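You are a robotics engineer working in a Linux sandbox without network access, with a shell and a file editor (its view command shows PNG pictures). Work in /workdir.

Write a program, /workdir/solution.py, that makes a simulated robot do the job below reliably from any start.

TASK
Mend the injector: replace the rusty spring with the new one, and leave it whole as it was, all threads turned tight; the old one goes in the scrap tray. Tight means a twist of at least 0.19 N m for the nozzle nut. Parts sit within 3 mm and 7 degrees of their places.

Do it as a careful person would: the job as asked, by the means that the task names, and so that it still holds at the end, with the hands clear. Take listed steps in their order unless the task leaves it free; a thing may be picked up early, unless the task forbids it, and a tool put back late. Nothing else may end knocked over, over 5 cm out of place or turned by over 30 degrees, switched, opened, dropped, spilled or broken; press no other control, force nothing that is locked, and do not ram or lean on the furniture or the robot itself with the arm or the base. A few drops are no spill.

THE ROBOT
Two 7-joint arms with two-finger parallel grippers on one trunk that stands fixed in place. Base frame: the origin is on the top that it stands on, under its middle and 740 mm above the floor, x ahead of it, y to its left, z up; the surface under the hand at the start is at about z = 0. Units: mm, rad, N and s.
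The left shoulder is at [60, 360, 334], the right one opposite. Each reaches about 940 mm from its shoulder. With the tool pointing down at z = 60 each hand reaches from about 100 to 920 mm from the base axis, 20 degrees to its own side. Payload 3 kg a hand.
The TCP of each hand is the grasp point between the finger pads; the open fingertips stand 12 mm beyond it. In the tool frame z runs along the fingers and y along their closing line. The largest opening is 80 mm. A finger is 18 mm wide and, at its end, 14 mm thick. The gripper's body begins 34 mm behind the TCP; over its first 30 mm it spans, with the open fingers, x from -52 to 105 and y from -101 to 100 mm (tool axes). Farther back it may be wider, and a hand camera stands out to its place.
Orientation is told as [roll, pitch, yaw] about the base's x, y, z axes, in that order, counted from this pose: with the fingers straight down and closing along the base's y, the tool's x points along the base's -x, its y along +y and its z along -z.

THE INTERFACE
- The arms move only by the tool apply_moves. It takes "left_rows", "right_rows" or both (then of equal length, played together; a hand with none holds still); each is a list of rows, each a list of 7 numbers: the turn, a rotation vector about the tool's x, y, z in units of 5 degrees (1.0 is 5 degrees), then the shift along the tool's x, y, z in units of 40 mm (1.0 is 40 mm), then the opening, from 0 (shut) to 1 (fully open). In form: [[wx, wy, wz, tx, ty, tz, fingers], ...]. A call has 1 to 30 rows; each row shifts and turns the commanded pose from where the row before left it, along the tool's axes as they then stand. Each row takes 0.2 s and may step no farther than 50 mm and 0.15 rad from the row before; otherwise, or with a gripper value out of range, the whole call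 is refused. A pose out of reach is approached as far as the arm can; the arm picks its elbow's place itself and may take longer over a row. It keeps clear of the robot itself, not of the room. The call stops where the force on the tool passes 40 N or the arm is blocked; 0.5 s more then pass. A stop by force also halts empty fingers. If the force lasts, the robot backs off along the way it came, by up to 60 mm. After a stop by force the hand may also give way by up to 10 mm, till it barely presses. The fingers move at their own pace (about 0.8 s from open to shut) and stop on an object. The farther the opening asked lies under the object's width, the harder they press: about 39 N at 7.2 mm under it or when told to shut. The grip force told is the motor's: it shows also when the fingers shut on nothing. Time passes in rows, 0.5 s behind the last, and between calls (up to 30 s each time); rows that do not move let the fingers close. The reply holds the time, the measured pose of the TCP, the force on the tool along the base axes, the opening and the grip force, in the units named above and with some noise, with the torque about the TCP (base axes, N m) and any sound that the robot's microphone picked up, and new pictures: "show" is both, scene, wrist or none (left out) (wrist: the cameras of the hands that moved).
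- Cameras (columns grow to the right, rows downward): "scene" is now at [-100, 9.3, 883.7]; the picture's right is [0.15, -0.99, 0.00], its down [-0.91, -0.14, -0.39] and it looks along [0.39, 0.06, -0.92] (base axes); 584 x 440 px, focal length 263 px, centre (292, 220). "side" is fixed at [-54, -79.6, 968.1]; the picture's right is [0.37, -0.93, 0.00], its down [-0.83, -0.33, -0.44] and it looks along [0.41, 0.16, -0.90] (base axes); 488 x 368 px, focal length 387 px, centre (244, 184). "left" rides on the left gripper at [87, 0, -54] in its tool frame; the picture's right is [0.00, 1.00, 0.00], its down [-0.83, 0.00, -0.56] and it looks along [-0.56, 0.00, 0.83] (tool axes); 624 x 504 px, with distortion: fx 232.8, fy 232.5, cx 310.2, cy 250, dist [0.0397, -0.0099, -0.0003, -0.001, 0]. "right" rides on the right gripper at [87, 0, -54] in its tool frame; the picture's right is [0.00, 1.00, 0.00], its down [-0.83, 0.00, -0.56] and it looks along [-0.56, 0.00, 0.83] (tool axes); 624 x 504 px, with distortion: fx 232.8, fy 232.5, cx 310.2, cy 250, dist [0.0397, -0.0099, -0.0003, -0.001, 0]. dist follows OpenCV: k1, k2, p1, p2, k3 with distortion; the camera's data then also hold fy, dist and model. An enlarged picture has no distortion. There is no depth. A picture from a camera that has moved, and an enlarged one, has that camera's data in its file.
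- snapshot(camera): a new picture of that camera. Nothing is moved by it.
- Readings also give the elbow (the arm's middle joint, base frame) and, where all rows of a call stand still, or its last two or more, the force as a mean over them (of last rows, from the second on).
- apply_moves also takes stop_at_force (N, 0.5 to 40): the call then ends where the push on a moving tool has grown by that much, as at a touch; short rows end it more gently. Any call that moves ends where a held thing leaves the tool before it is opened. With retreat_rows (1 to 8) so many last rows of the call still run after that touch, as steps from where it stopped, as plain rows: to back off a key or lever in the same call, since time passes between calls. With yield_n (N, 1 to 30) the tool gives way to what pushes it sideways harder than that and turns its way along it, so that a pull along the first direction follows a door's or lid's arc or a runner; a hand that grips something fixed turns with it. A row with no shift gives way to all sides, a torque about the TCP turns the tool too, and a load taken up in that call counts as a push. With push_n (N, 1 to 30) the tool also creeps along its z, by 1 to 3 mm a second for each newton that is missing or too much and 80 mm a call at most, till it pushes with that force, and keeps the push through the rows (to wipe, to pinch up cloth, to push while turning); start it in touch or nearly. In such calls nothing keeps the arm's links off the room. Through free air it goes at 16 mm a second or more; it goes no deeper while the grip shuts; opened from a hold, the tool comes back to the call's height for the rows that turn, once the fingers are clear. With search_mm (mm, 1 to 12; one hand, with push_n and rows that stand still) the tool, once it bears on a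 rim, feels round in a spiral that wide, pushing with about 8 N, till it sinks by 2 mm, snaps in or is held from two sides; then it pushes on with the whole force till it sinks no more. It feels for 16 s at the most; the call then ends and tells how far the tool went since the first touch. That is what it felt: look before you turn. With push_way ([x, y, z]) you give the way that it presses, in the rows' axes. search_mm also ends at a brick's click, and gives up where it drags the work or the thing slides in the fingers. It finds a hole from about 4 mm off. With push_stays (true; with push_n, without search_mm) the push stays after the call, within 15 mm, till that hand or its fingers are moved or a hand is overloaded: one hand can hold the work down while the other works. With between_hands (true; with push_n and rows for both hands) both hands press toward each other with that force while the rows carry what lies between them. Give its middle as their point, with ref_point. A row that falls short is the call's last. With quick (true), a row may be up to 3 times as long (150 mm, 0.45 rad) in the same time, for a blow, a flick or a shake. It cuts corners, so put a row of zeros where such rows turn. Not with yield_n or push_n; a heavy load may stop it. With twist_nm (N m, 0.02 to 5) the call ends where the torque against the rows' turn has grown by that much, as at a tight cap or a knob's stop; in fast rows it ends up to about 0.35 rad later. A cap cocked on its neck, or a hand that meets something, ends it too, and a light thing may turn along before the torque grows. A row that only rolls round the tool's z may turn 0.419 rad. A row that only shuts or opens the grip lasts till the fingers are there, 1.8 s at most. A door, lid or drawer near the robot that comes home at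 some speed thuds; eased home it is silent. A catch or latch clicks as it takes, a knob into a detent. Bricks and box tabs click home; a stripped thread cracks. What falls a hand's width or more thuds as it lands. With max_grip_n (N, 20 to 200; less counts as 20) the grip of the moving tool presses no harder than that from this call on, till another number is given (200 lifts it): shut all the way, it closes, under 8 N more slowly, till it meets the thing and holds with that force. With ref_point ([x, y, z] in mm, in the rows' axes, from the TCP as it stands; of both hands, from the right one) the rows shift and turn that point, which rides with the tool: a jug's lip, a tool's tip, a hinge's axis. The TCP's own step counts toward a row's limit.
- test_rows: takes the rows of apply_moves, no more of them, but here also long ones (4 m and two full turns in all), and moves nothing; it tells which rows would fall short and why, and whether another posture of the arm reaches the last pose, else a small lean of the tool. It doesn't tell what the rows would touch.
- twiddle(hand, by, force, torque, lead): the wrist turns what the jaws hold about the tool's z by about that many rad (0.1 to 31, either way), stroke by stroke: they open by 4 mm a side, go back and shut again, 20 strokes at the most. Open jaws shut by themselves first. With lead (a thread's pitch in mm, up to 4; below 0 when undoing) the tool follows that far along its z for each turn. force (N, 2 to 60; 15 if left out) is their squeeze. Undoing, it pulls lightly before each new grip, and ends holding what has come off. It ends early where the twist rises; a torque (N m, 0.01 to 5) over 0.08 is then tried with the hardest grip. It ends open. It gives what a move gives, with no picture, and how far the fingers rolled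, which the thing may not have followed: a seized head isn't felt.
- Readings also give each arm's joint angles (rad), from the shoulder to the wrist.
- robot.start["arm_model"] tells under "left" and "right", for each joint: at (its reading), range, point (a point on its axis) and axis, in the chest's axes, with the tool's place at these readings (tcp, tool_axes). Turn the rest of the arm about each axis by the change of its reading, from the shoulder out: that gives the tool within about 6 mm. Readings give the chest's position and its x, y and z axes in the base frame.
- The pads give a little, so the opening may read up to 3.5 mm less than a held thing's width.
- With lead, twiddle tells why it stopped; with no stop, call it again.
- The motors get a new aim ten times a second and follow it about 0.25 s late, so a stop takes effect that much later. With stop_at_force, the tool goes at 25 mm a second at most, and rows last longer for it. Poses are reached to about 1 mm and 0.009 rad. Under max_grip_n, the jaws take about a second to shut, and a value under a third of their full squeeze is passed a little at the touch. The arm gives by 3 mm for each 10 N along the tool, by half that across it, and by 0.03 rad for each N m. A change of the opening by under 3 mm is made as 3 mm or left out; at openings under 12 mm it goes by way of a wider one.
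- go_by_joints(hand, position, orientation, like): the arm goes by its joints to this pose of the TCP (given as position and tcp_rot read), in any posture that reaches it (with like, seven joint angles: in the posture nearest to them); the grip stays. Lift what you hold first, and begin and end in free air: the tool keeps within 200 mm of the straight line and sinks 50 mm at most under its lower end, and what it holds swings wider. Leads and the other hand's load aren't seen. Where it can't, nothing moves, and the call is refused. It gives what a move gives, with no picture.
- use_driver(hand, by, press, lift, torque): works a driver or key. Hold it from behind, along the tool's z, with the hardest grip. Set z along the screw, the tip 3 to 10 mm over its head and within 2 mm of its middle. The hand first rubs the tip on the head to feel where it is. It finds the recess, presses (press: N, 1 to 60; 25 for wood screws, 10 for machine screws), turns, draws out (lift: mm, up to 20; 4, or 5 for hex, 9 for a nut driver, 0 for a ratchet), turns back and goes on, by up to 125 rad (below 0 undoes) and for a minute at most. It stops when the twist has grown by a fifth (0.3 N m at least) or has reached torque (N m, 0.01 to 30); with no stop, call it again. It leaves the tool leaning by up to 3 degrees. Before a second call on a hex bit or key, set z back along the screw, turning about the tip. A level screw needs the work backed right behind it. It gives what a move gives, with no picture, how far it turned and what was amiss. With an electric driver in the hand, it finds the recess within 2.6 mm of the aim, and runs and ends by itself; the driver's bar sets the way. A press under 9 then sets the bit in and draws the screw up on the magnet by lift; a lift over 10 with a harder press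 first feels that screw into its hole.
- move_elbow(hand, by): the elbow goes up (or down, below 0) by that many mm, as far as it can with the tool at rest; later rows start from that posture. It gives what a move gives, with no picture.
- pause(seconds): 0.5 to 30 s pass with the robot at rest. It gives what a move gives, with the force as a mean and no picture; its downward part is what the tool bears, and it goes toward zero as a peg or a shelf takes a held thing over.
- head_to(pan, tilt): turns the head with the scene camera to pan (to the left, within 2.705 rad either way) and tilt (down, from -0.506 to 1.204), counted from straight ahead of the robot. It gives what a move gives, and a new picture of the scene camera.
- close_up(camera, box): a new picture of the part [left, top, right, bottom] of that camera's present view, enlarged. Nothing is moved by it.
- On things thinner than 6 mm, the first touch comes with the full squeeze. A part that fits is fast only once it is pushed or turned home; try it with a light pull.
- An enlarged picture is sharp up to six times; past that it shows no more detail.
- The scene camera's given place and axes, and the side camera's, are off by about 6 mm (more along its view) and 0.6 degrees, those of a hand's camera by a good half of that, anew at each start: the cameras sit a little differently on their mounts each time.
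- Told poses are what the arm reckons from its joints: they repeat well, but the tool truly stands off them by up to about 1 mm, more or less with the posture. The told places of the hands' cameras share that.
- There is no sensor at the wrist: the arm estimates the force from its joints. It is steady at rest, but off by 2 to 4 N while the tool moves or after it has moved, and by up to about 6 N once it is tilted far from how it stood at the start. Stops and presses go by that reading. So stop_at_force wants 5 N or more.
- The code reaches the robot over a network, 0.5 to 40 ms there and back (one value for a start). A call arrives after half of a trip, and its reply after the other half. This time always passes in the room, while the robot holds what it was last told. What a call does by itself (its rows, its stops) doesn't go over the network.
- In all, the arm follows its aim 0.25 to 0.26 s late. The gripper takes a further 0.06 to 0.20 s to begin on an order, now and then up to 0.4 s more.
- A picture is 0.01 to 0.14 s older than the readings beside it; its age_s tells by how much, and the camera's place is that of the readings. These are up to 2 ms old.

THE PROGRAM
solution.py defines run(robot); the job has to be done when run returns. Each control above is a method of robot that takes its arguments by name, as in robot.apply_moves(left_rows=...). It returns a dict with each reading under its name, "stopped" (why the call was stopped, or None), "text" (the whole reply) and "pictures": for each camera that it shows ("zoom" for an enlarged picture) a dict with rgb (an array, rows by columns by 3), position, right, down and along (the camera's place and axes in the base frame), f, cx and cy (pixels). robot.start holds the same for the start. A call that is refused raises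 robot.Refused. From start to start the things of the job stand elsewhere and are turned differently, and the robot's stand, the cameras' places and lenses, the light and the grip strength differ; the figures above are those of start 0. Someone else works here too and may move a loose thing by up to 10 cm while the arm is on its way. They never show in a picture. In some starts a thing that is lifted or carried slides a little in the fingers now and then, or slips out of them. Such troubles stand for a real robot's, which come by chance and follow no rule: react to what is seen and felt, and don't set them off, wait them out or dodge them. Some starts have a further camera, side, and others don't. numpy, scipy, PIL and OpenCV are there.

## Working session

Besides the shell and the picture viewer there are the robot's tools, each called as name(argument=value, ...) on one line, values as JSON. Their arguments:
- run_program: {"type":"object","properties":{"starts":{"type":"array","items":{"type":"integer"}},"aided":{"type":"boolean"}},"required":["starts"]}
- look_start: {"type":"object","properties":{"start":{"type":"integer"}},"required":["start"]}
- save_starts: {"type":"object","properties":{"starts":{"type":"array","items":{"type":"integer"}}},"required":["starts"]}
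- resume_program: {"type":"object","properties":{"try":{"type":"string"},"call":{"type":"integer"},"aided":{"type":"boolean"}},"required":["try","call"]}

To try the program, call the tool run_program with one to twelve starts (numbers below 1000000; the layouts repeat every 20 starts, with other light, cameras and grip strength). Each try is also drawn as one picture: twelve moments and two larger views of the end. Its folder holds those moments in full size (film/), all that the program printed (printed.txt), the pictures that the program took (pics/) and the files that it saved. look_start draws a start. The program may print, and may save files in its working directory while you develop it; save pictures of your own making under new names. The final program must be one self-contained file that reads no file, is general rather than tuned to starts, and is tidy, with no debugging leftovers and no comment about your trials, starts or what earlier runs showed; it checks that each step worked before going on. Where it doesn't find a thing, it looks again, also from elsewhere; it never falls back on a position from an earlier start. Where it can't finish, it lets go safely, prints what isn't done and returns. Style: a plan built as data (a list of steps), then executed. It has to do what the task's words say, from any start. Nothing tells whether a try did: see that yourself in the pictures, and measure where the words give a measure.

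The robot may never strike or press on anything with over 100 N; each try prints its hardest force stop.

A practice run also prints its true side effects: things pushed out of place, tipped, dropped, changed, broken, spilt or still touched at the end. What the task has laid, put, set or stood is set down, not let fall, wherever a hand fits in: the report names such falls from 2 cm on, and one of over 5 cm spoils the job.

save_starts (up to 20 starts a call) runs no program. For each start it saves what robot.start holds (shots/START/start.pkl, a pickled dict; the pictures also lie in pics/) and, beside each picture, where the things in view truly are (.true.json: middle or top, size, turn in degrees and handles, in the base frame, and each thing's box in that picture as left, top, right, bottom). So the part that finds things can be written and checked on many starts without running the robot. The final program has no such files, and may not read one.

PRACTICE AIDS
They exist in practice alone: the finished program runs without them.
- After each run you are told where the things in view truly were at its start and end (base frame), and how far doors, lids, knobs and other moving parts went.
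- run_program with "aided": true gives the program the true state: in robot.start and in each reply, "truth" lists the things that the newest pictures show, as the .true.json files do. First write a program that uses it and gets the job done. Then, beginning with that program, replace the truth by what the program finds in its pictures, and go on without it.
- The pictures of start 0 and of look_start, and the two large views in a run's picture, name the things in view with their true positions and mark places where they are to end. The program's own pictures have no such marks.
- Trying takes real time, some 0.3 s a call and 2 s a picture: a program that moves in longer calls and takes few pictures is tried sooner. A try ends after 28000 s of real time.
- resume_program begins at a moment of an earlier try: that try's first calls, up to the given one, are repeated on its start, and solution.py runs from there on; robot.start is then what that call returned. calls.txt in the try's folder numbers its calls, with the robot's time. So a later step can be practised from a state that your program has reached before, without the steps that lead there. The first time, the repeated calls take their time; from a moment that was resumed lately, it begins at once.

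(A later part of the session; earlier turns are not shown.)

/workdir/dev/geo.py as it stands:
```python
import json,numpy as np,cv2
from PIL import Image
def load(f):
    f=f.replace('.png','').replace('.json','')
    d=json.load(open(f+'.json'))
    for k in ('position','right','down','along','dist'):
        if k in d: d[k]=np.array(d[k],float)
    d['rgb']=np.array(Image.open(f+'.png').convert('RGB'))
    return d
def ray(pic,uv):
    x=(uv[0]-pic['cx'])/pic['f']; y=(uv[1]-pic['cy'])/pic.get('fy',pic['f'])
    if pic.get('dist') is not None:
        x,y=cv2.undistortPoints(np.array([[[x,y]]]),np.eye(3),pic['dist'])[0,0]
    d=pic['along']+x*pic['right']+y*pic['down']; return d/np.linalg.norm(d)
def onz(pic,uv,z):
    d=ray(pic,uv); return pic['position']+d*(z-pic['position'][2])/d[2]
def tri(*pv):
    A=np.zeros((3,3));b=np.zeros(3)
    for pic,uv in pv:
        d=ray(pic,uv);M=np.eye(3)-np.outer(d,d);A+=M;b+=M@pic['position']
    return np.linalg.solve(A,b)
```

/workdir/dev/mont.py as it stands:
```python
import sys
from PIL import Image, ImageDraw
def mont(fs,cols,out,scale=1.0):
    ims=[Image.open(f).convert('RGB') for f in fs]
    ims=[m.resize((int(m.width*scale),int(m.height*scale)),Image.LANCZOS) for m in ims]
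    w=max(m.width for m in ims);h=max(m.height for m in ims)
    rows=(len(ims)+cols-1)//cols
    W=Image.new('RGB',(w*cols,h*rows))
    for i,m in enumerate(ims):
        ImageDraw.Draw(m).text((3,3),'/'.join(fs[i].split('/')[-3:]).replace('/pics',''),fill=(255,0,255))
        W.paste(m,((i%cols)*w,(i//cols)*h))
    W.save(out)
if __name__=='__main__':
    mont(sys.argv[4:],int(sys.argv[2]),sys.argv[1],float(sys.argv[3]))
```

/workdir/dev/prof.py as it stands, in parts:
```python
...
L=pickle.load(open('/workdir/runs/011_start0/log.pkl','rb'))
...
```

```bash
cd /workdir; cat dev/common.py; cat dev/reh_lib.py; cat dev/kin0.py; cat dev/prof.py
```

```text
import numpy as np, cv2, time
from scipy.spatial.transform import Rotation as Rot
R0=np.diag([-1.,1,-1])
def rot_of(rpy): return Rot.from_euler('xyz',rpy).as_matrix()@R0
def pose(r,h): return np.array(r[h+'_position'],float), rot_of(r[h+'_tcp_rot'])
def rows_to(p,R,p1,R1,g,step=45.,astep=0.14,nmin=1):
    rv=Rot.from_matrix(R.T@R1).as_rotvec()
    n=max(nmin,int(np.ceil(np.linalg.norm(p1-p)/step)),int(np.ceil(np.linalg.norm(rv)/astep)))
    rows=[];Rc=R.copy()
    for i in range(n):
        d=Rc.T@((p1-p)/n)
        rows.append([*(np.degrees(rv/n)/5),*(d/40),g])
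        Rc=Rc@Rot.from_rotvec(rv/n).as_matrix()
    return [[float(x) for x in r] for r in rows]
class B:
    def __init__(s,robot): s.robot=robot; s.r=robot.start
    def go(s,h,p1,R1,g=1.,step=45.,**kw):
        p,R=pose(s.r,h)
        rows=rows_to(p,R,np.array(p1,float),R1,g,step)
        for i in range(0,len(rows),30):
            s.r=s.robot.apply_moves(**{h+'_rows':rows[i:i+30]},**kw)
            if s.r['stopped']: print('STOP',s.r['stopped']); break
        return s.r
def Rz(deg): return Rot.from_euler('z',deg,degrees=True).as_matrix()@R0
def proj(pic,P):
    d=np.asarray(P,float)-pic['position']
    x=d@pic['right']/(d@pic['along']); y=d@pic['down']/(d@pic['along'])
    if pic.get('dist') is not None:
        k1,k2,p1,p2,k3=pic['dist']; r2=x*x+y*y; k=1+k1*r2+k2*r2*r2
        x,y=x*k+2*p1*x*y+p2*(r2+2*x*x), y*k+p1*(r2+2*y*y)+2*p2*x*y
    return np.array([pic['cx']+pic['f']*x,pic['cy']+pic.get('fy',pic['f'])*y])
def campic(r,h):
    p,R=pose(r,h)
    return dict(position=p+R@[87,0,-54],right=R@[0,1,0],down=R@[-.8268,0,-.5626],along=R@[-.5626,0,.8268],f=232.8,fy=232.5,cx=310.2,cy=250,dist=[0.0397,-0.0099,-0.0003,-0.001,0])
def zoom(b,h,P,half=52):
    u,v=proj(campic(b.r,h),P); hw=half; hh=half*504/624
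    u=np.clip(u,hw,624-hw); v=np.clip(v,hh,504-hh)
    return b.robot.close_up(camera=h,box=[int(u-hw),int(v-hh),int(u+hw),int(v+hh)])
def brief(r,h):
    print('  ',r['time'],r[h+'_position'],r[h+'_tcp_rot'],'F',r[h+'_ft_force'],'M',r[h+'_moment'],'gap',r[h+'_finger_gap'],r[h+'_grasp_force'],r['stopped'])
    known=('time','left_','right_','chest','head pan')
    for l in r['text'].split('\n'):
        if not l.startswith(known) and 'joints allow' not in l: print('     |',l)
def tr(r):
    for t in r.get('truth') or []:
        if t['name'] not in ('carton','leaflet','scrap tray') and 'tin' not in t['name'] and 'can' not in t['name']: print('     T',t)
def tr(r):
    for t in r.get('truth') or []:
        if t['name'] not in ('carton','leaflet','scrap tray') and 'tin' not in t['name'] and 'can' not in t['name']: print('     T',t['name'],t.get('centre'),t['size'],t['yaw'],t.get('tilt'),t.get('foot_top_z'))
def settle(b,h,p1,R1,g,n=2):
    for i in range(n):
        p,R=pose(b.r,h)
        if np.linalg.norm(p-p1)<.25: break
        b.go(h,p1,R1,g)
    return b.r
def szoom(b,P,half=60,cam='scene'):
    pic=b.robot.start['pictures'][cam] if not hasattr(b,'scene') else b.scene
    u,v=proj(pic,P); hh=half*440/584
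    return b.robot.close_up(camera=cam,box=[int(max(0,u-half)),int(max(0,v-hh)),int(min(584,u+half)),int(min(440,v+hh))])
import pickle
def ori(yaw,tilt=0): return Rot.from_euler('z',yaw,degrees=True).as_matrix()@Rot.from_euler('y',tilt,degrees=True).as_matrix()@R0
class A:
    def __init__(s,robot,h): s.robot=robot;s.h=h;s.r=robot.start;s.cmd=pose(s.r,h);s.g=1.;s.log=[]
    def go(s,p,R,step=40,g=None,**kw):
        if g is not None: s.g=g
        rows=rows_to(*s.cmd,np.array(p,float),R,s.g,step)
        for i in range(0,len(rows),30):
            s.r=s.robot.apply_moves(**{s.h+'_rows':rows[i:i+30]},**kw)
            if s.r['stopped'] or 'out of reach' in s.r['text']:
                brief(s.r,s.h); s.cmd=pose(s.r,s.h); return s.r
        s.cmd=(np.array(p,float),R); return s.r
    def fine(s,p,R,n=3):
        p=np.array(p,float); es=[]
        for i in range(n+1):
            q,Q=pose(s.r,s.h); e=p-q; w=Rot.from_matrix(R@Q.T).as_rotvec(); es.append((e.round(1).tolist(),(w*1000).round().tolist()))
            if i==n or (np.linalg.norm(e)<.25 and np.linalg.norm(w)<.003): break
            s.go(s.cmd[0]+e,Rot.from_rotvec(w).as_matrix()@s.cmd[1])
        print('   fine',es)
    def grip(s,g,n=25):
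        s.g=g; s.r=s.robot.apply_moves(**{s.h+'_rows':[[0,0,0,0,0,0,g]]},max_grip_n=n); print('   gap',s.r[s.h+'_finger_gap'])
    def shot(s,tag,P,mm=45):
        s.r=s.robot.pause(seconds=.5)
        c=campic(s.r,s.h); d=np.linalg.norm(np.array(P)-c['position']); 
        z=zoom(s,s.h,P,max(52,232*mm/d))
        s.log.append(dict(tag=tag,P=P,pic=z['pictures']['zoom'],pose=pose(s.r,s.h),truth=z.get('truth'),gap=s.r[s.h+'_finger_gap']))
        pickle.dump(s.log,open('log.pkl','wb'))
import numpy as np
from scipy.spatial.transform import Rotation as Rot
def fk(m,q,chest):
    R=np.eye(3);t=np.array(chest,float);pts=[];axs=[]
    for i in range(7):
        a=np.array(m['axis'][i]);a/=np.linalg.norm(a);p=np.array(m['point'][i])
        pts.append(R@p+t);axs.append(R@a)
        Q=Rot.from_rotvec(a*(q[i]-m['at'][i])).as_matrix()
        t=t+R@(p-Q@p);R=R@Q
    return np.array(pts),np.array(axs),R@m['tcp']+t,R@np.array(m['tool_axes']).T
import sys,pickle,glob,copy; sys.path.insert(0,'/workdir/dev')
for f in ('00_head','15_shape','20_view'): exec(open(f'/workdir/src/{f}.py').read())
from geo import load
from PIL import Image
np.set_printoptions(suppress=True,linewidth=200,precision=2)
L=pickle.load(open('/workdir/runs/011_start0/log.pkl','rb'))
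def draw(v,shape,base,col=(0,255,0),im=None):
    im=v.rgb.copy() if im is None else im
    P,T=shape.outline(v.origin-base,1.2)
    for u in v.project(P+base):
        if v.inside(u): im[int(round(u[1])):int(round(u[1]))+2,int(round(u[0])):int(round(u[0]))+2]=col
    return im
def coarse(v,shape,base,rng=5):
    for reach,step,blur in ((rng,1,5),(1.5,.3,2)):
        P,T=shape.outline(v.origin-base,1.5); N=v.normals(P+base,T)
        G=grid(*[spread(reach,step)]*3); s=v.support(P+base+G[:,None],N,blur).mean(1); base=base+G[s.argmax()]
    return base,s.max()
def rzmap(views,bases,zr,rr,step=.1):
    Z=np.arange(*zr,step);Rr=np.arange(*rr,step); out=np.zeros((len(Z),len(Rr)))
    for v,b in zip(views,bases):
        e=v.origin-b; a=np.arctan2(e[1],e[0])+np.radians(np.linspace(-100,100,60))
        d=np.column_stack([np.cos(a),np.sin(a),0*a]);T=np.column_stack([-np.sin(a),np.cos(a),0*a])
        for i,z in enumerate(Z):
            P=b+Rr[:,None,None]*d+z*UP
            out[i]+=v.support(P,v.normals(P,T),1.0).mean(1)/len(views)
    return Z,Rr,out
def peaks(Z,Rr,out,th=.3):
    from scipy.ndimage import maximum_filter
    m=(out==maximum_filter(out,size=(9,17)))&(out>th)
    return [(round(Z[i],1),round(Rr[j],1),round(out[i,j],2)) for i,j in zip(*np.nonzero(m))]
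from scipy.optimize import least_squares
NOM=np.array([[0,1,0],[-.8268,0,-.5626],[-.5626,0,.8268]])
def from_tcp(l):
    p,R=l['pose']; pic=dict(l['pic']); pic['position']=p+R@[86.6,0,-54]
    pic['right'],pic['down'],pic['along']=NOM@R.T; return pic
def bundle(groups,mount,fix_mount=False,reaches=(6,4,3,2,2),free_rings=True,tilt=False):
    """groups: dict(views, shape, xy, rings=[(z,r)..])"""
    for reach in reaches:
        obs=[]
        for gi,g in enumerate(groups):
            for v in g['views']:
                v.remount(mount); base=np.r_[g['xy'],0]
                for ri,(z,r) in enumerate(g['rings']):
                    a=np.linspace(0,2*np.pi,max(20,int(6*r)),endpoint=False); d=np.column_stack([np.cos(a),np.sin(a),0*a]); P=r*d+z*UP
                    rays=P[:,None]+np.geomspace(1.5,100,36)[:,None]*unit(v.origin-base-P)[:,None]
                    ok=~g['shape'].holds(rays,-.3).any(1); uv=v.project(P+base); ok&=v.inside(uv,8)
                    if not ok.any(): continue
                    d=d[ok];P=P[ok];uv=uv[ok]; N=v.normals(P+base,np.cross(UP,d)); off,w=v.nearest_edges(uv,N,reach)
                    k=w>.4
                    if k.any(): obs.append((gi,v,ri,d[k],uv[k]+off[k,None]*N[k],N[k],w[k]))
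        idx=np.cumsum([6]+[2+2*len(g['rings']) for g in groups])
        x0=np.concatenate([mount]+[np.r_[g['xy'],np.ravel(g['rings'])] for g in groups])
        def res(x):
            out=[]
            for g in groups:
                for v in g['views']: v.remount(x[:6])
            for gi,v,ri,d,uv,N,w in obs:
                o=idx[gi]; z,r=x[o+2+2*ri:o+4+2*ri]
                out.append(((v.project(np.r_[x[o:o+2],z]+r*d)-uv)*N).sum(1)*w)
            pri=(x-x0)*.5; 
            if fix_mount: pri[:6]*=1e5
            return np.concatenate(out+[pri])
        s=least_squares(res,x0,loss='soft_l1',f_scale=.7,x_scale=np.r_[1,1,1,.01,.01,.01,np.ones(len(x0)-6)],max_nfev=8)
        x=s.x; mount=x[:6]
        for gi,g in enumerate(groups):
            g['xy']=x[idx[gi]:idx[gi]+2]; g['rings']=x[idx[gi]+2:idx[gi+1]].reshape(-1,2)
            g['n']=[sum(len(o[3]) for o in obs if o[0]==gi and o[2]==ri) for ri in range(len(g['rings']))]
        r=res(x)[:-len(x0)]
    print('n',len(r),'rms',np.sqrt((r**2).mean()).round(3),'mount',mount[:3],np.degrees(mount[3:]))
    for g in groups: print('  ',g['xy'],[(round(float(z),2),round(float(r),2),n) for (z,r),n in zip(g['rings'],g['n'])])
    return mount
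```

View /workdir/start0/pics/000_scene.png

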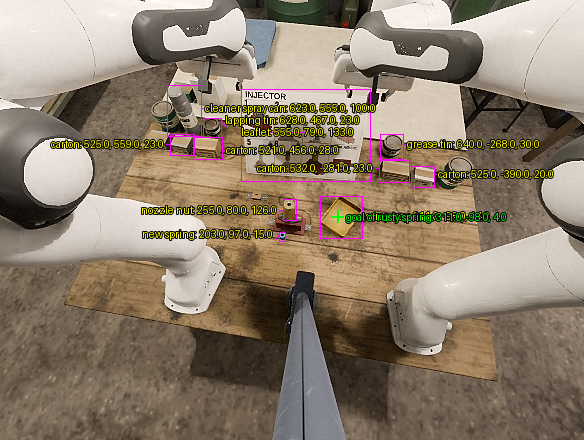

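```bash
cd /workdir; python3 dev/mont.py /tmp/m.png 3 1 shots/{2,9,12,4,13,18}/pics/*scene.png 2>&1 | tail -3; ls shots/2 shots/2/pics; cat shots/2/pics/*scene.true.json | head -c 3000; cat dev/geo.py; cat solution.py | tail -40
```

```text
shots/2:
pics
start.pkl

shots/2/pics:
000_left.json
000_left.png
000_left.true.json
000_right.json
000_right.png
000_right.true.json
000_scene.json
000_scene.png
000_scene.true.json
000_side.json
000_side.png
000_side.true.json
{"time_s": 0.0, "things": [{"name": "new spring", "centre": [766.0, -77.0, 15.0], "size": [20.0, 19.0, 30.0], "yaw": 95.0, "tilt": 0, "foot_top_z": [0.0, 30.0], "box": [373, 171, 380, 180]}, {"name": "nozzle", "centre": [595.0, -130.0, 164.0], "size": [26.0, 26.0, 39.0], "yaw": 90.0, "tilt": 0, "foot_top_z": [144.0, 183.0]}, {"name": "nozzle nut", "centre": [595.0, -130.0, 126.0], "size": [37.0, 37.0, 81.0], "yaw": 90.0, "tilt": 0, "foot_top_z": [85.0, 166.0], "box": [385, 181, 403, 205]}, {"name": "scrap tray", "top": [521.0, 12.0, 4.0], "size": [120.0, 90.0], "yaw": 55.0}, {"name": "scrap tray", "centre": [521.0, 12.0, 14.0], "size": [130.0, 100.0, 28.0], "yaw": 55.0, "tilt": 0, "foot_top_z": [0.0, 28.0], "box": [322, 200, 366, 239]}, {"name": "leaflet", "centre": [309.0, -225.0, 133.0], "size": [420.0, 193.0, 265.0], "yaw": 93.0, "tilt": 0, "foot_top_z": [0.0, 265.0], "box": [333, 251, 539, 341]}, {"name": "carton", "centre": [318.0, 231.0, 23.0], "size": [100.0, 55.0, 45.0], "yaw": 87.0, "tilt": 0, "foot_top_z": [0.0, 45.0], "box": [250, 237, 285, 265]}]}import json,numpy as np,cv2
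from PIL import Image
def load(f):
    f=f.replace('.png','').replace('.json','')
    d=json.load(open(f+'.json'))
    for k in ('position','right','down','along','dist'):
        if k in d: d[k]=np.array(d[k],float)
    d['rgb']=np.array(Image.open(f+'.png').convert('RGB'))
    return d
def ray(pic,uv):
    x=(uv[0]-pic['cx'])/pic['f']; y=(uv[1]-pic['cy'])/pic.get('fy',pic['f'])
    if pic.get('dist') is not None:
        x,y=cv2.undistortPoints(np.array([[[x,y]]]),np.eye(3),pic['dist'])[0,0]
    d=pic['along']+x*pic['right']+y*pic['down']; return d/np.linalg.norm(d)
def onz(pic,uv,z):
    d=ray(pic,uv); return pic['position']+d*(z-pic['position'][2])/d[2]
def tri(*pv):
    A=np.zeros((3,3));b=np.zeros(3)
    for pic,uv in pv:
        d=ray(pic,uv);M=np.eye(3)-np.outer(d,d);A+=M;b+=M@pic['position']
    return np.linalg.solve(A,b)
    def __init__(s,robot,h): s.robot=robot;s.h=h;s.r=robot.start;s.cmd=pose(s.r,h);s.g=1.;s.log=[]
    def go(s,p,R,step=40,g=None,**kw):
        if g is not None: s.g=g
        rows=rows_to(*s.cmd,np.array(p,float),R,s.g,step)
        for i in range(0,len(rows),30):
            s.r=s.robot.apply_moves(**{s.h+'_rows':rows[i:i+30]},**kw)
            if s.r['stopped'] or 'out of reach' in s.r['text']:
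                brief(s.r,s.h); s.cmd=pose(s.r,s.h); return s.r
        s.cmd=(np.array(p,float),R); return s.r
    def fine(s,p,R,n=3):
        p=np.array(p,float); es=[]
        for i in range(n+1):
            q,Q=pose(s.r,s.h); e=p-q; w=Rot.from_matrix(R@Q.T).as_rotvec(); es.append((e.round(1).tolist(),(w*1000).round().tolist()))
            if i==n or (np.linalg.norm(e)<.25 and np.linalg.norm(w)<.003): break
            s.go(s.cmd[0]+e,Rot.from_rotvec(w).as_matrix()@s.cmd[1])
        print('   fine',es)
    def grip(s,g,n=25):
        s.g=g; s.r=s.robot.apply_moves(**{s.h+'_rows':[[0,0,0,0,0,0,g]]},max_grip_n=n); print('   gap',s.r[s.h+'_finger_gap'])
    def shot(s,tag,P,mm=45):
        s.r=s.robot.pause(seconds=.5)
        c=campic(s.r,s.h); d=np.linalg.norm(np.array(P)-c['position']); 
        z=zoom(s,s.h,P,max(52,232*mm/d))
        s.log.append(dict(tag=tag,P=P,pic=z['pictures']['zoom'],pose=pose(s.r,s.h),truth=z.get('truth'),gap=s.r[s.h+'_finger_gap']))
        pickle.dump(s.log,open('log.pkl','wb'))
def run(robot):
    a=A(robot,'right'); L=[]
    def rec(tag): L.append((tag,a.cmd,pose(a.r,'right'),a.r['right_joint angles'],a.r['right_ft_force'],a.r['right_moment']))
    rec('start')
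    for P,y,t in [((600,-130,380),0,0),((600,-130,380),90,0),((600,-130,380),180,0),((600,-130,240),180,20),((600,-130,240),90,-20),((600,-130,240),-40,0),((750,-250,300),0,0),((750,-250,100),90,0),((750,-250,300),90,0),((700,0,330),120,0),((300,100,400),120,0),((250,200,380),120,0),((250,200,380),200,0),((500,-400,380),90,0),((600,-130,380),0,0)]:
        a.go(P,ori(y,t)); rec('tour')
    X=np.array([680,-260,0.]);Z=np.array([0,0,1.])
    for rep,(step,y) in enumerate(((2,0),(5,90),(1,170))):
        a.go(X+300*Z,ori(y)); a.go(X+200*Z,ori(y),step=20); rec('a')
        for k in range(1,7):
            a.go(X+(200-8*k)*Z,ori(y),step=step); rec('down%d'%step)
        for k in range(3):
            a.r=robot.pause(seconds=.7); rec('pause')
        for k in range(1,5):
            a.go(X+(152)*Z+[.4*k,0,0],ori(y)); rec('side')
    pickle.dump((L,robot.start['arm_model']),open('L.pkl','wb'))
```

View /tmp/m.png

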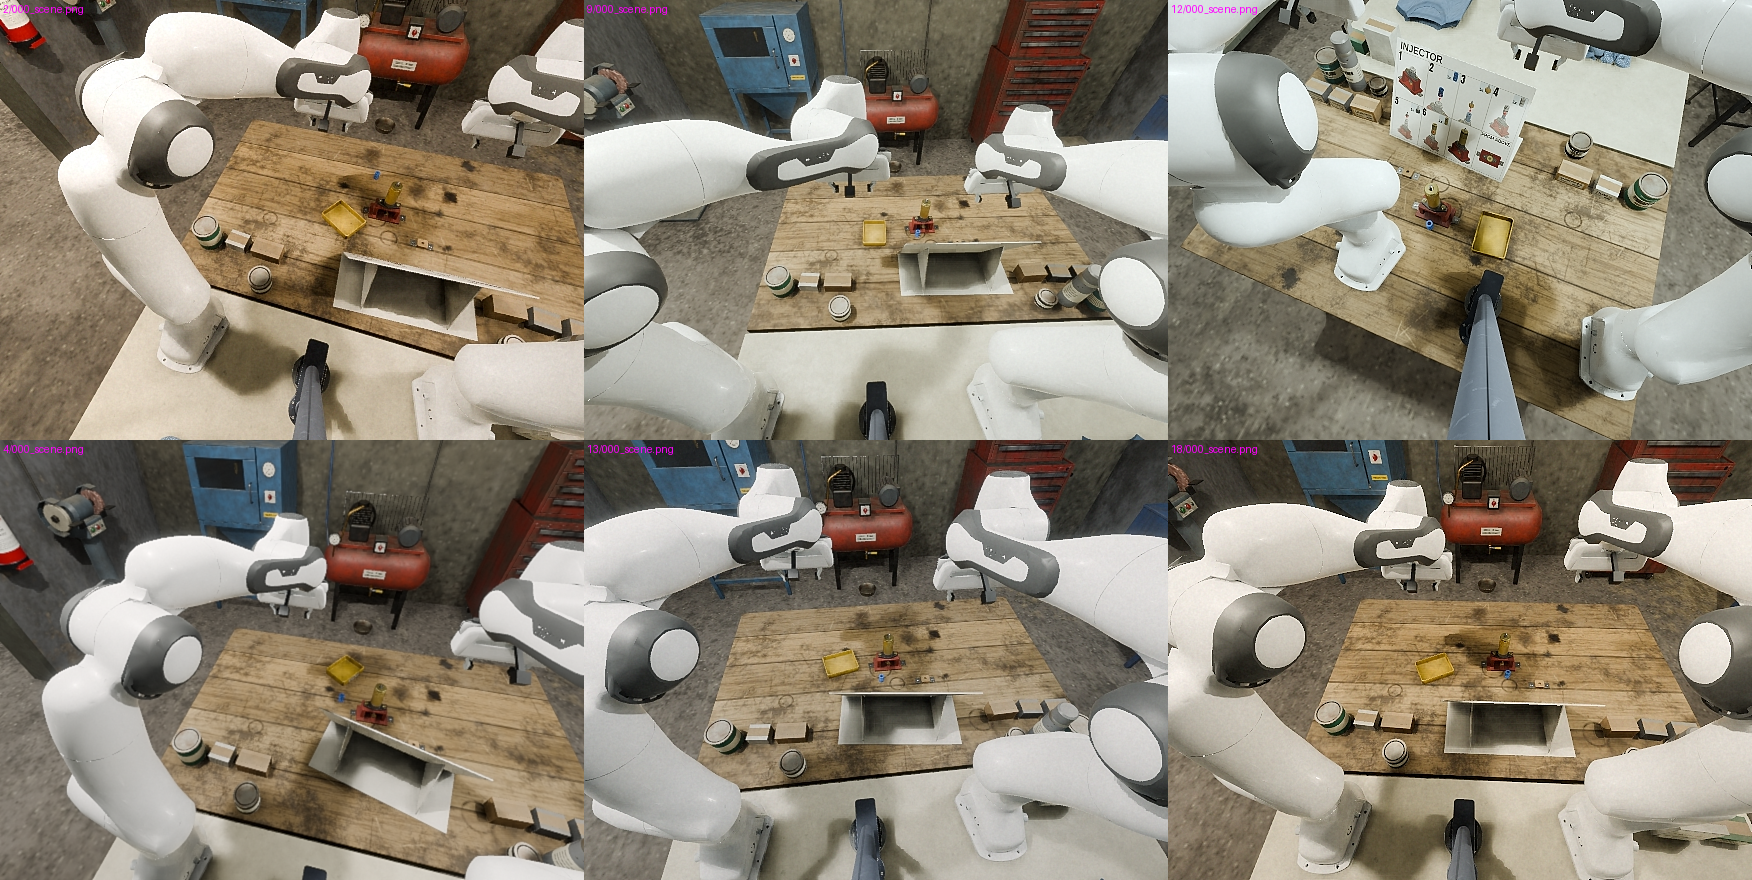

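```bash
cd /workdir; python3 - <<'E'
import json,glob,pickle,numpy as np
for s in range(20):
    T={}
    for f in glob.glob(f'shots/{s}/pics/*.true.json'):
        for t in json.load(open(f))['things']:
            if 'centre' in t: T.setdefault(t['name']+('' if t['name']!='carton' else str(t['centre'][:2])),t)
    st=pickle.load(open(f'shots/{s}/start.pkl','rb'))
    g=lambda n:(T[n]['centre'][:2],T[n]['yaw']) if n in T else None
    print(s,'inj',g('nozzle nut') or g('nozzle'),'new',g('new spring'),'tray',g('scrap tray'),'leaf',g('leaflet'),'L',np.round(st['left_position']),'R',np.round(st['right_position']),list(st['pictures']))
print(st.keys()); print(st['arm_model']['right'])
E
```

```text
0 inj ([255.0, 80.0], -90.0) new ([203.0, 97.0], -98.0) tray ([311.0, -98.0], 152.0) leaf ([555.0, 79.0], -86.0) L [489. 302. 366.] R [523. -93. 355.] ['scene', 'right', 'left', 'side']
1 inj ([305.0, 30.0], -90.0) new ([219.0, 96.0], -113.0) tray None leaf ([562.0, 99.0], -97.0) L [554. 248. 347.] R [ 653. -201.  351.] ['scene', 'right', 'left', 'side']
2 inj ([595.0, -130.0], 90.0) new ([766.0, -77.0], 95.0) tray ([521.0, 12.0], 55.0) leaf ([309.0, -225.0], 93.0) L [609. 118. 342.] R [ 604. -316.  371.] ['scene', 'right', 'left', 'side']
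3 inj ([595.0, -130.0], 90.0) new ([551.0, -229.0], 8.0) tray ([661.0, 150.0], 121.0) leaf ([334.0, -104.0], 75.0) L [604. 118. 351.] R [ 549. -305.  379.] ['scene', 'right', 'left', 'side']
4 inj ([595.0, -130.0], 90.0) new ([644.0, -13.0], -103.0) tray ([793.0, -12.0], -36.0) leaf ([395.0, -164.0], 75.0) L [654. 185. 374.] R [ 472. -319.  428.] ['scene', 'right', 'left', 'side']
5 inj ([305.0, 130.0], -90.0) new ([346.0, 55.0], -109.0) tray ([303.0, -90.0], 133.0) leaf ([601.0, 149.0], -90.0) L [434. 390. 350.] R [517. -99. 391.] ['scene', 'right', 'left', 'side']
6 inj ([305.0, 30.0], -90.0) new ([336.0, -70.0], -74.0) tray None leaf ([519.0, -20.0], -97.0) L [649. 226. 397.] R [ 582. -307.  394.] ['scene', 'right', 'left', 'side']
7 inj ([595.0, -130.0], 90.0) new ([617.0, 44.0], -22.0) tray None leaf ([336.0, -184.0], 83.0) L [588. 126. 373.] R [ 531. -317.  408.] ['scene', 'right', 'left', 'side']
8 inj ([595.0, -130.0], 90.0) new ([735.0, -49.0], -85.0) tray ([521.0, 104.0], 127.0) leaf ([307.0, -163.0], 83.0) L [657. 142. 378.] R [ 458. -292.  346.] ['scene', 'right', 'left', 'side']
9 inj ([695.0, -230.0], 90.0) new ([651.0, -204.0], -119.0) tray None leaf ([458.0, -315.0], 89.0) L [483.  49. 432.] R [ 504. -382.  356.] ['scene', 'right', 'left', 'side']
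10 inj ([305.0, 130.0], -90.0) new ([261.0, 40.0], 51.0) tray None leaf ([558.0, 157.0], -101.0) L [430. 358. 351.] R [484. -35. 438.] ['scene', 'right', 'left', 'side']
11 inj ([595.0, -130.0], 90.0) new ([719.0, -77.0], -63.0) tray None leaf ([329.0, -98.0], 95.0) L [479.  73. 440.] R [ 484. -351.  376.] ['scene', 'right', 'left', 'side']
12 inj ([205.0, 230.0], -90.0) new ([157.0, 228.0], 114.0) tray None leaf ([493.0, 278.0], -95.0) L [397. 542. 404.] R [527.  84. 350.] ['scene', 'right', 'left', 'side']
13 inj ([595.0, -130.0], 90.0) new ([517.0, -97.0], 137.0) tray ([606.0, 63.0], 104.0) leaf ([346.0, -140.0], 84.0) L [643. 140. 414.] R [ 473. -318.  438.] ['scene', 'right', 'left', 'side']
14 inj ([595.0, -130.0], 90.0) new ([706.0, -159.0], -75.0) tray ([492.0, 128.0], 53.0) leaf ([347.0, -190.0], 88.0) L [672. 174. 362.] R [ 550. -279.  351.] ['scene', 'right', 'left', 'side']
15 inj ([305.0, 30.0], -90.0) new ([291.0, -100.0], -122.0) tray None leaf ([567.0, -26.0], -95.0) L [507. 242. 342.] R [ 537. -156.  394.] ['scene', 'right', 'left', 'side']
16 inj ([305.0, 30.0], -90.0) new ([380.0, -10.0], -70.0) tray None leaf ([548.0, 110.0], -89.0) L [586. 343. 373.] R [ 554. -242.  389.] ['scene', 'right', 'left', 'side']
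17 inj ([595.0, -130.0], 90.0) new ([550.0, -194.0], 9.0) tray None leaf None L [552. 136. 435.] R [ 531. -382.  407.] ['scene', 'right', 'left', 'side']
18 inj ([595.0, -130.0], 90.0) new ([537.0, -152.0], -139.0) tray ([557.0, 132.0], 115.0) leaf None L [612. 155. 364.] R [ 600. -356.  412.] ['scene', 'right', 'left', 'side']
19 inj ([595.0, -130.0], 90.0) new ([712.0, -77.0], -60.0) tray ([523.0, 56.0], 56.0) leaf ([316.0, -162.0], 94.0) L [651. 154. 354.] R [ 529. -305.  410.] ['scene', 'right', 'left', 'side']
dict_keys(['stopped', 'text', 'time', 'left_position', 'left_tcp_rot', 'left_ft_force', 'left_moment', 'left_finger_gap', 'left_grasp_force', 'left_joint angles', 'left_elbow', 'right_position', 'right_tcp_rot', 'right_ft_force', 'right_moment', 'right_finger_gap', 'right_grasp_force', 'right_joint angles', 'right_elbow', 'chest position', 'chest axes', 'head pan, tilt', 'pictures', 'arm_model'])
{'at': [0.02915, -0.27541, 0.07959, 2.16683, 0.02304, 1.24948, 0.09931], 'range': [[-2.86234, 2.86234], [-1.72788, 1.72788], [-2.86234, 2.86234], [0.10472, 3.03687], [-2.86234, 2.86234], [-0.57596, 3.12414], [-3.64774, 2.07694]], 'point': [[60.0, -360.0, 0.0], [60.0, -360.0, 0.0], [-25.9, -362.5, 304.1], [53.0, -353.6, 326.5], [441.3, -313.4, 283.5], [441.3, -313.4, 283.5], [528.9, -304.7, 176.5]], 'axis': [[0.0, 0.0, 1.0], [-0.0291, 0.9996, 0.0], [-0.2718, -0.0079, 0.9623], [-0.1055, 0.9942, -0.0216], [0.9442, 0.0933, -0.3158], [-0.0982, 0.9952, 0.0003], [0.0, 0.0003, -1.0]], 'slides': [False, False, False, False, False, False, False], 'tcp': [528.9, -304.7, 76.5], 'tool_axes': [[-1.0, 0.001, 0.0], [0.001, 1.0, 0.0003], [0.0, 0.0003, -1.0]]}
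```

```bash
cd /workdir; grep -n -i twiddle runs/*/calls.txt | cut -c1-220 | head -30; grep -h -i -B1 -A3 "rolled\|stroke" runs/011_start0/printed.txt runs/00[34]*/printed.txt | cut -c1-400 | head -60; ls runs/011_start0 | head; head -30 runs/011_start0/calls.txt | cut -c1-200
```

```text
runs/003_start0/calls.txt:8:8 78.5 s twiddle
runs/004_start0/calls.txt:8:8 78.5 s twiddle
runs/004_start0/calls.txt:9:9 153.5 s twiddle
runs/004_start0/calls.txt:11:11 216.2 s twiddle
runs/005_start0/calls.txt:8:8 78.5 s twiddle
runs/005_start0/calls.txt:9:9 153.5 s twiddle
runs/005_start0/calls.txt:11:11 216.2 s twiddle
runs/006_start0/calls.txt:8:8 78.5 s twiddle
runs/006_start0/calls.txt:9:9 153.5 s twiddle
runs/006_start0/calls.txt:11:11 216.2 s twiddle
runs/007_start0/calls.txt:8:8 78.5 s twiddle
runs/007_start0/calls.txt:9:9 153.5 s twiddle
runs/007_start0/calls.txt:11:11 216.2 s twiddle
runs/008_start0/calls.txt:8:8 78.5 s twiddle
runs/008_start0/calls.txt:9:9 153.5 s twiddle
runs/008_start0/calls.txt:11:11 216.2 s twiddle
runs/011_start0/calls.txt:31:31 95.6 s twiddle
runs/011_start0/calls.txt:32:32 170.6 s twiddle
runs/011_start0/calls.txt:33:33 217.3 s twiddle
   95.6 [255.0, 79.9, 157.9] [0.002, -0.004, -1.201] F [-0.3, -0.2, -0.7] M [0.11, -0.15, -0.06] gap 56.9 0.0 None
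     | fingers rolled: -14.504
     | strokes: 6
   170.6 [254.8, 79.9, 160.0] [0.002, 0.012, -1.194] F [-0.1, 1.4, -0.6] M [-0.16, 0.07, 0.06] gap 54.9 0.0 None
     | fingers rolled: -15.708
     | strokes: 6
   217.3 [254.5, 79.5, 165.5] [0.01, 0.007, -1.194] F [0.8, 0.6, -3.2] M [0.03, 0.18, 0.01] gap 35.9 27.8 it has come off its thread and is still held
     | fingers rolled: -9.425
     | strokes: 4
     | stopped: it has come off its thread and is still held
   222.7 [252.3, 80.5, 286.0] [0.0, 0.0, -0.576] F [0.7, 1.1, -2.2] M [-0.04, -0.12, 0.02] gap 35.8 38.9 None
     | right hand out of reach, approached as far as the arm can: row 6 (row 6: joint 2, 7 at its end (1 is at the shoulder); short by 1.0 mm and 0.122 rad)
--
   78.5 [255.1, 79.6, 160.1] [-0.002, -0.003, 1.602] F [-0.1, 0.0, -0.3] M [0.06, -0.14, 0.0] gap 57.2 0.1 None
     | fingers rolled: -14.155
     | strokes: 7
time: 78.5
left_position: [255.1, 79.6, 160.1]
left_tcp_rot: [-0.002, -0.003, 1.602]
--
head pan, tilt: [0.154, 1.168]
fingers rolled: -14.155
strokes: 7
     T {'name': 'new spring', 'centre': [203.0, 97.0, 15.0], 'size': [20.0, 19.0, 30.0], 'yaw': -98.0, 'tilt': 0, 'foot_top_z': [0.0, 30.0]}
     T {'name': 'nozzle', 'centre': [255.0, 80.0, 164.0], 'size': [26.0, 26.0, 39.0], 'yaw': -90.0, 'tilt': 0, 'foot_top_z': [144.0, 183.0]}
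     T {'name': 'nozzle nut', 'centre': [255.0, 80.0, 129.0], 'size': [37.0, 37.0, 81.0], 'yaw': 3.0, 'tilt': 0, 'foot_top_z': [88.0, 169.0]}
--
   153.5 [254.7, 80.2, 163.7] [0.002, 0.009, 1.429] F [0.3, -1.5, 1.0] M [0.29, -0.09, 0.14] gap 57.2 0.0 None
     | fingers rolled: -15.533
     | strokes: 6
     T {'name': 'new spring', 'centre': [203.0, 97.0, 15.0], 'size': [20.0, 19.0, 30.0], 'yaw': -98.0, 'tilt': 0, 'foot_top_z': [0.0, 30.0]}
     T {'name': 'nozzle', 'centre': [255.0, 80.0, 164.0], 'size': [26.0, 26.0, 39.0], 'yaw': -90.0, 'tilt': 0, 'foot_top_z': [144.0, 183.0]}
     T {'name': 'nozzle nut', 'centre': [255.0, 80.0, 132.0], 'size': [37.0, 37.0, 81.0], 'yaw': 173.0, 'tilt': 0, 'foot_top_z': [91.0, 172.0]}
   216.2 [255.5, 81.3, 170.8] [0.003, 0.007, 1.434] F [0.8, -0.9, -3.2] M [0.09, 0.04, 0.06] gap 37.0 27.2 it has come off its thread and is still held
     | fingers rolled: -12.566
     | strokes: 5
     | stopped: it has come off its thread and is still held
     T {'name': 'new spring', 'centre': [203.0, 97.0, 15.0], 'size': [20.0, 19.0, 30.0], 'yaw': -98.0, 'tilt': 0, 'foot_top_z': [0.0, 30.0]}
     T {'name': 'nozzle', 'centre': [256.0, 81.0, 164.0], 'size': [26.0, 26.0, 39.0], 'yaw': -89.0, 'tilt': 0, 'foot_top_z': [144.0, 184.0]}
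calls.txt
film
film.png
log.pkl
pics
printed.txt
solution.py
1 1.0 s apply_moves
2 3.0 s apply_moves
3 4.3 s apply_moves
4 5.3 s pause
5 5.3 s close_up
6 7.7 s apply_moves
7 8.7 s pause
8 8.7 s close_up
9 11.2 s apply_moves
10 12.2 s pause
11 12.2 s close_up
12 14.3 s apply_moves
13 15.3 s pause
14 15.3 s close_up
15 18.6 s apply_moves
16 19.6 s pause
17 19.7 s close_up
18 21.6 s apply_moves
19 22.6 s pause
20 22.6 s close_up
21 25.7 s apply_moves
22 26.7 s pause
23 26.7 s close_up
24 28.2 s apply_moves
25 30.1 s apply_moves
26 30.9 s apply_moves
27 31.6 s apply_moves
28 32.3 s apply_moves
29 33.3 s pause
30 33.3 s close_up
```

```bash
cd /workdir; python3 - <<'E'
exec(open('dev/prof.py').read())
ims=[Image.fromarray(L[i]['pic']['rgb']).resize((416,336)) for i in (0,3,8,19,20,27,28,35,37,44,45,52)]
W=Image.new('RGB',(416*4,336*3))
for i,m in enumerate(ims): W.paste(m,(416*(i%4),336*(i//4)))
W.save('/tmp/m.png')
for i in (0,3,8,19,20,27,28,35,37,44,45,52): print(i,L[i]['tag'],L[i]['pose'][0],L[i]['pic']['f'],L[i]['pic']['rgb'].shape)
E
```

```text
0 nut [255.2  80.6 224.8] 1019.8 (503, 624, 3)
3 nut [254.9  80.2 224.5] 1026.7 (503, 624, 3)
8 held nut [252.4  80.3 286.3] 599.0 (503, 624, 3)
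19 held nozzle [254.9  79.3 219. ] 742.3 (503, 624, 3)
20 cage [254.   79.2 195. ] 1028.3 (503, 624, 3)
27 held cage [254.8  79.5 195.3] 735.1 (503, 624, 3)
28 seat [255.7  81.5 189.8] 1019.2 (503, 624, 3)
35 held seat [255.9  80.3 199.2] 731.3 (503, 624, 3)
37 rusty [256.3  80.6 169.3] 977.5 (503, 624, 3)
44 held rusty [256.   80.3 179.3] 727.9 (503, 624, 3)
45 body [253.6  79.2 160.6] 820.7 (503, 624, 3)
52 held spring [201.3  95.8  90. ] 738.7 (503, 624, 3)
```

View /tmp/m.png

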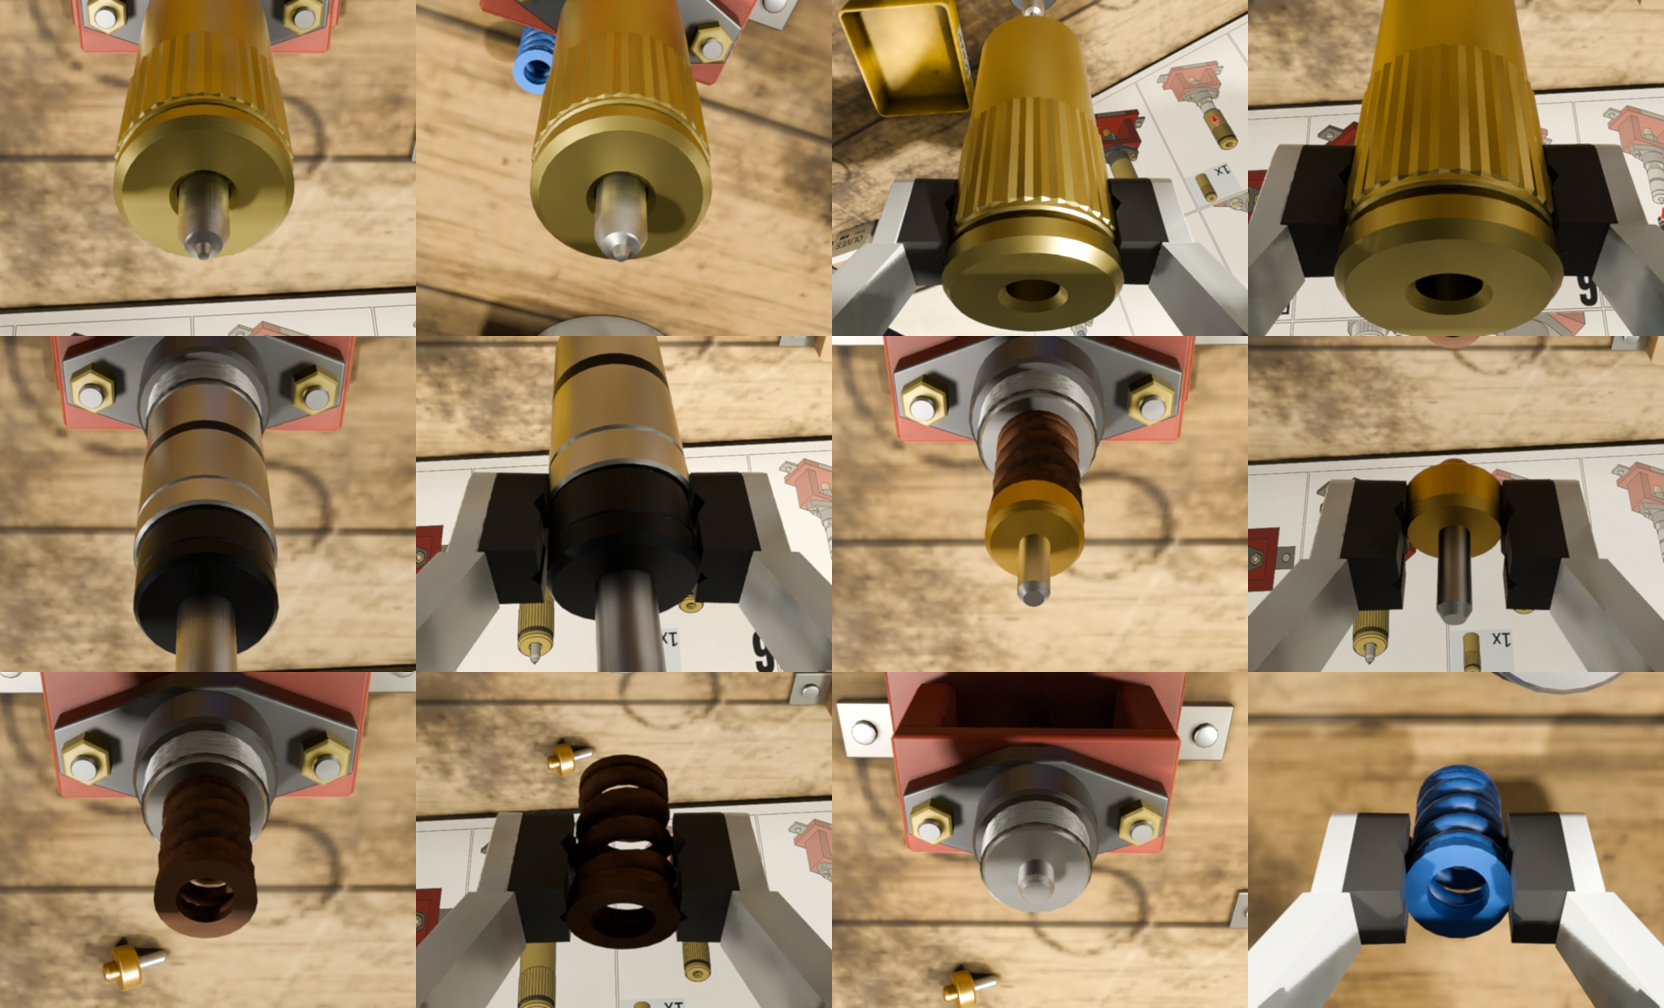

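```bash
cd /workdir; ls shots/0/pics runs/009_start2/pics | head -60; python3 - <<'E'
import pickle
st=pickle.load(open('/workdir/shots/0/start.pkl','rb'))
print(st['text'][:1500]); print({k:(v if k!='rgb' else v.shape) for k,v in st['pictures']['right'].items()}); print({k:(v if k!='rgb' else v.shape) for k,v in st['pictures']['scene'].items()})
for s in range(20):
    st=pickle.load(open(f'/workdir/shots/{s}/start.pkl','rb')); print(s,st['chest position'],st['head pan, tilt'],st['right_joint angles'],st['pictures']['scene']['position'],st['pictures']['right']['f'])
E
```

```text
runs/009_start2/pics:
000_left.json
000_left.png
000_right.json
000_right.png
000_scene.json
000_scene.png
000_side.json
000_side.png
002_scene.json
002_scene.png
005_zoom.json
005_zoom.png
009_zoom.json
009_zoom.png
012_zoom.json
012_zoom.png

shots/0/pics:
000_left.json
000_left.png
000_left.true.json
000_right.json
000_right.png
000_right.true.json
000_scene.json
000_scene.png
000_scene.true.json
000_side.json
000_side.png
000_side.true.json
time: 0.0
left_position: [489.2, 301.5, 366.1]
left_tcp_rot: [0.0, 0.0, 0.0]
left_ft_force: [0.0, 0.0, 0.0]
left_moment: [0.01, 0.02, 0.0]
left_finger_gap: 80.0
left_grasp_force: 0.1
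left_joint angles: [0.089, -0.374, 0.042, 2.374, 0.017, 1.141, 0.12]
left_elbow: [21.0, 360.2, 658.0]
right_position: [522.7, -92.7, 355.1]
right_tcp_rot: [0.0, 0.0, 0.0]
right_ft_force: [0.0, 0.0, -0.1]
right_moment: [0.0, 0.0, -0.03]
right_finger_gap: 80.0
right_grasp_force: 0.1
right_joint angles: [0.443, -0.056, 0.079, 2.075, 0.005, 1.122, 0.52]
right_elbow: [114.9, -327.0, 653.9]
chest position: [0.1, -0.0, 334.1]
chest axes: [[1.0, -0.0004, 0.0], [0.0004, 1.0, 0.0], [0.0, 0.0, 1.0]]
head pan, tilt: [0.154, 1.168]
{'position': array([436.1, -92.4, 409. ]), 'right': array([ 1.4e-03,  1.0e+00, -5.0e-04]), 'down': array([ 8.265e-01, -8.000e-04,  5.629e-01]), 'along': array([ 0.5629, -0.0013, -0.8265]), 'f': 232.8, 'cx': 310.2, 'cy': 250.0, 'fy': 232.5, 'dist': array([ 0.0397, -0.0099, -0.0003, -0.001 ,  0.    ]), 'model': 'radial', 'age_s': 0.122, 'rgb': (504, 624, 3)}
{'position': array([-100. ,    9.3,  883.7]), 'right': array([ 0.1526, -0.9883,  0.    ]), 'down': array([-0.9089, -0.1403, -0.3928]), 'along': array([ 0.3882,  0.0599, -0.9196]), 'f': 262.6, 'cx': 292.0, 'cy': 220.0, 'age_s': 0.134, 'rgb': (440, 584, 3)}
0 [0.1, -0.0, 334.1] [0.154, 1.168] [0.443, -0.056, 0.079, 2.075, 0.005, 1.122, 0.52] [-100.     9.3  883.7] 232.8
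1 [0.0, -0.0, 333.9] [-0.311, 1.197] [0.169, 0.19, 0.099, 1.773, -0.019, 1.182, 0.278] [-104.6  -17.8  881.9] 232.8
2 [0.0, -0.1, 334.0] [0.291, 0.988] [0.08, -0.033, 0.0, 2.007, 0.0, 1.168, 0.08] [-89.4  21.1 895.8] 232.8
3 [-0.0, 0.1, 334.0] [0.056, 0.913] [0.037, -0.201, 0.07, 2.173, 0.016, 1.169, 0.101] [-81.7   4.4 901.5] 232.8
4 [-0.1, -0.2, 334.0] [0.223, 0.791] [0.023, -0.461, 0.065, 2.29, 0.03, 1.309, 0.073] [-76.9  18.8 911.4] 232.8
5 [0.0, 0.0, 333.8] [0.019, 1.124] [0.436, -0.103, 0.08, 2.035, 0.009, 1.21, 0.513] [-96.1   1.3 886.3] 232.8
6 [0.1, -0.1, 333.9] [-0.3, 1.094] [0.065, -0.106, 0.035, 2.035, 0.003, 1.215, 0.099] [-96.8 -19.5 888.3] 232.8
7 [0.1, -0.0, 334.1] [-0.15, 0.876] [0.005, -0.271, 0.077, 2.169, 0.021, 1.243, 0.073] [-80.4 -12.  904.3] 232.8
8 [0.1, -0.1, 334.2] [0.122, 0.932] [0.084, -0.454, 0.08, 2.496, 0.038, 1.1, 0.138] [-83.4   9.3 900. ] 232.8
9 [-0.1, 0.2, 333.9] [-0.03, 0.836] [-0.054, -0.328, 0.003, 2.358, 0.0, 1.112, -0.051] [-77.2  -2.5 907.6] 232.8
10 [-0.0, 0.0, 334.0] [-0.072, 0.998] [0.567, -0.091, 0.084, 1.901, 0.007, 1.33, 0.648] [-87.2  -5.2 895. ] 232.8
11 [0.1, -0.2, 334.1] [-0.316, 0.892] [0.026, -0.408, -0.003, 2.381, -0.005, 1.171, 0.024] [-84.2 -24.7 903.2] 232.8
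12 [-0.0, -0.0, 334.0] [0.384, 1.196] [0.707, 0.286, 0.061, 1.644, -0.017, 1.213, 0.771] [-105.9   21.8  882. ] 232.8
13 [-0.0, 0.2, 334.1] [-0.105, 0.892] [0.003, -0.459, 0.08, 2.264, 0.037, 1.335, 0.068] [-80.7  -8.4 903.1] 232.8
14 [-0.1, -0.1, 333.9] [0.033, 0.929] [0.087, -0.166, 0.073, 2.208, 0.014, 1.098, 0.154] [-82.7   2.6 900.1] 232.8
15 [0.2, -0.2, 334.0] [-0.075, 1.176] [0.319, -0.127, 0.082, 2.054, 0.012, 1.215, 0.396] [-100.2   -4.6  883.1] 232.8
16 [-0.0, -0.0, 334.1] [0.347, 1.086] [0.14, -0.159, 0.091, 2.101, 0.014, 1.199, 0.222] [-97.3  22.8 888.8] 232.8
17 [-0.0, 0.2, 334.1] [-0.009, 0.871] [-0.019, -0.278, -0.026, 2.178, -0.007, 1.241, -0.044] [-7.910e+01 -7.000e-01  9.048e+02] 232.8
18 [-0.0, -0.0, 334.1] [0.037, 0.904] [0.003, -0.068, 0.003, 1.943, 0.0, 1.269, 0.007] [-81.1   2.9 902.1] 232.8
19 [-0.1, 0.0, 334.0] [0.302, 0.909] [0.03, -0.276, 0.08, 2.166, 0.023, 1.25, 0.099] [-84.9  23.3 901.8] 232.8
```

```bash
cd /workdir; ls runs/010_start2/pics runs/012_start2/pics runs/002_start0/pics | grep png | tr '\n' ' '; python3 dev/mont.py /tmp/m.png 3 1 shots/{2,4,13,0,12,16}/pics/*right.png; cp /tmp/m.png /tmp/m1.png;  python3 dev/mont.py /tmp/m2.png 3 1.2 shots/{2,4,13,0,12,16}/pics/*side.png
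```

```text
000_left.png 000_right.png 000_scene.png 000_side.png 001_zoom.png 002_zoom.png 003_zoom.png 004_zoom.png 005_zoom.png 006_zoom.png 008_left.png 009_zoom.png 000_left.png 000_right.png 000_scene.png 000_side.png 002_scene.png 006_zoom.png 011_right.png 011_scene.png 012_right.png 012_scene.png 013_zoom.png 015_right.png 015_scene.png 016_right.png 016_scene.png 017_zoom.png 000_left.png 000_right.png 000_scene.png 000_side.png 
```

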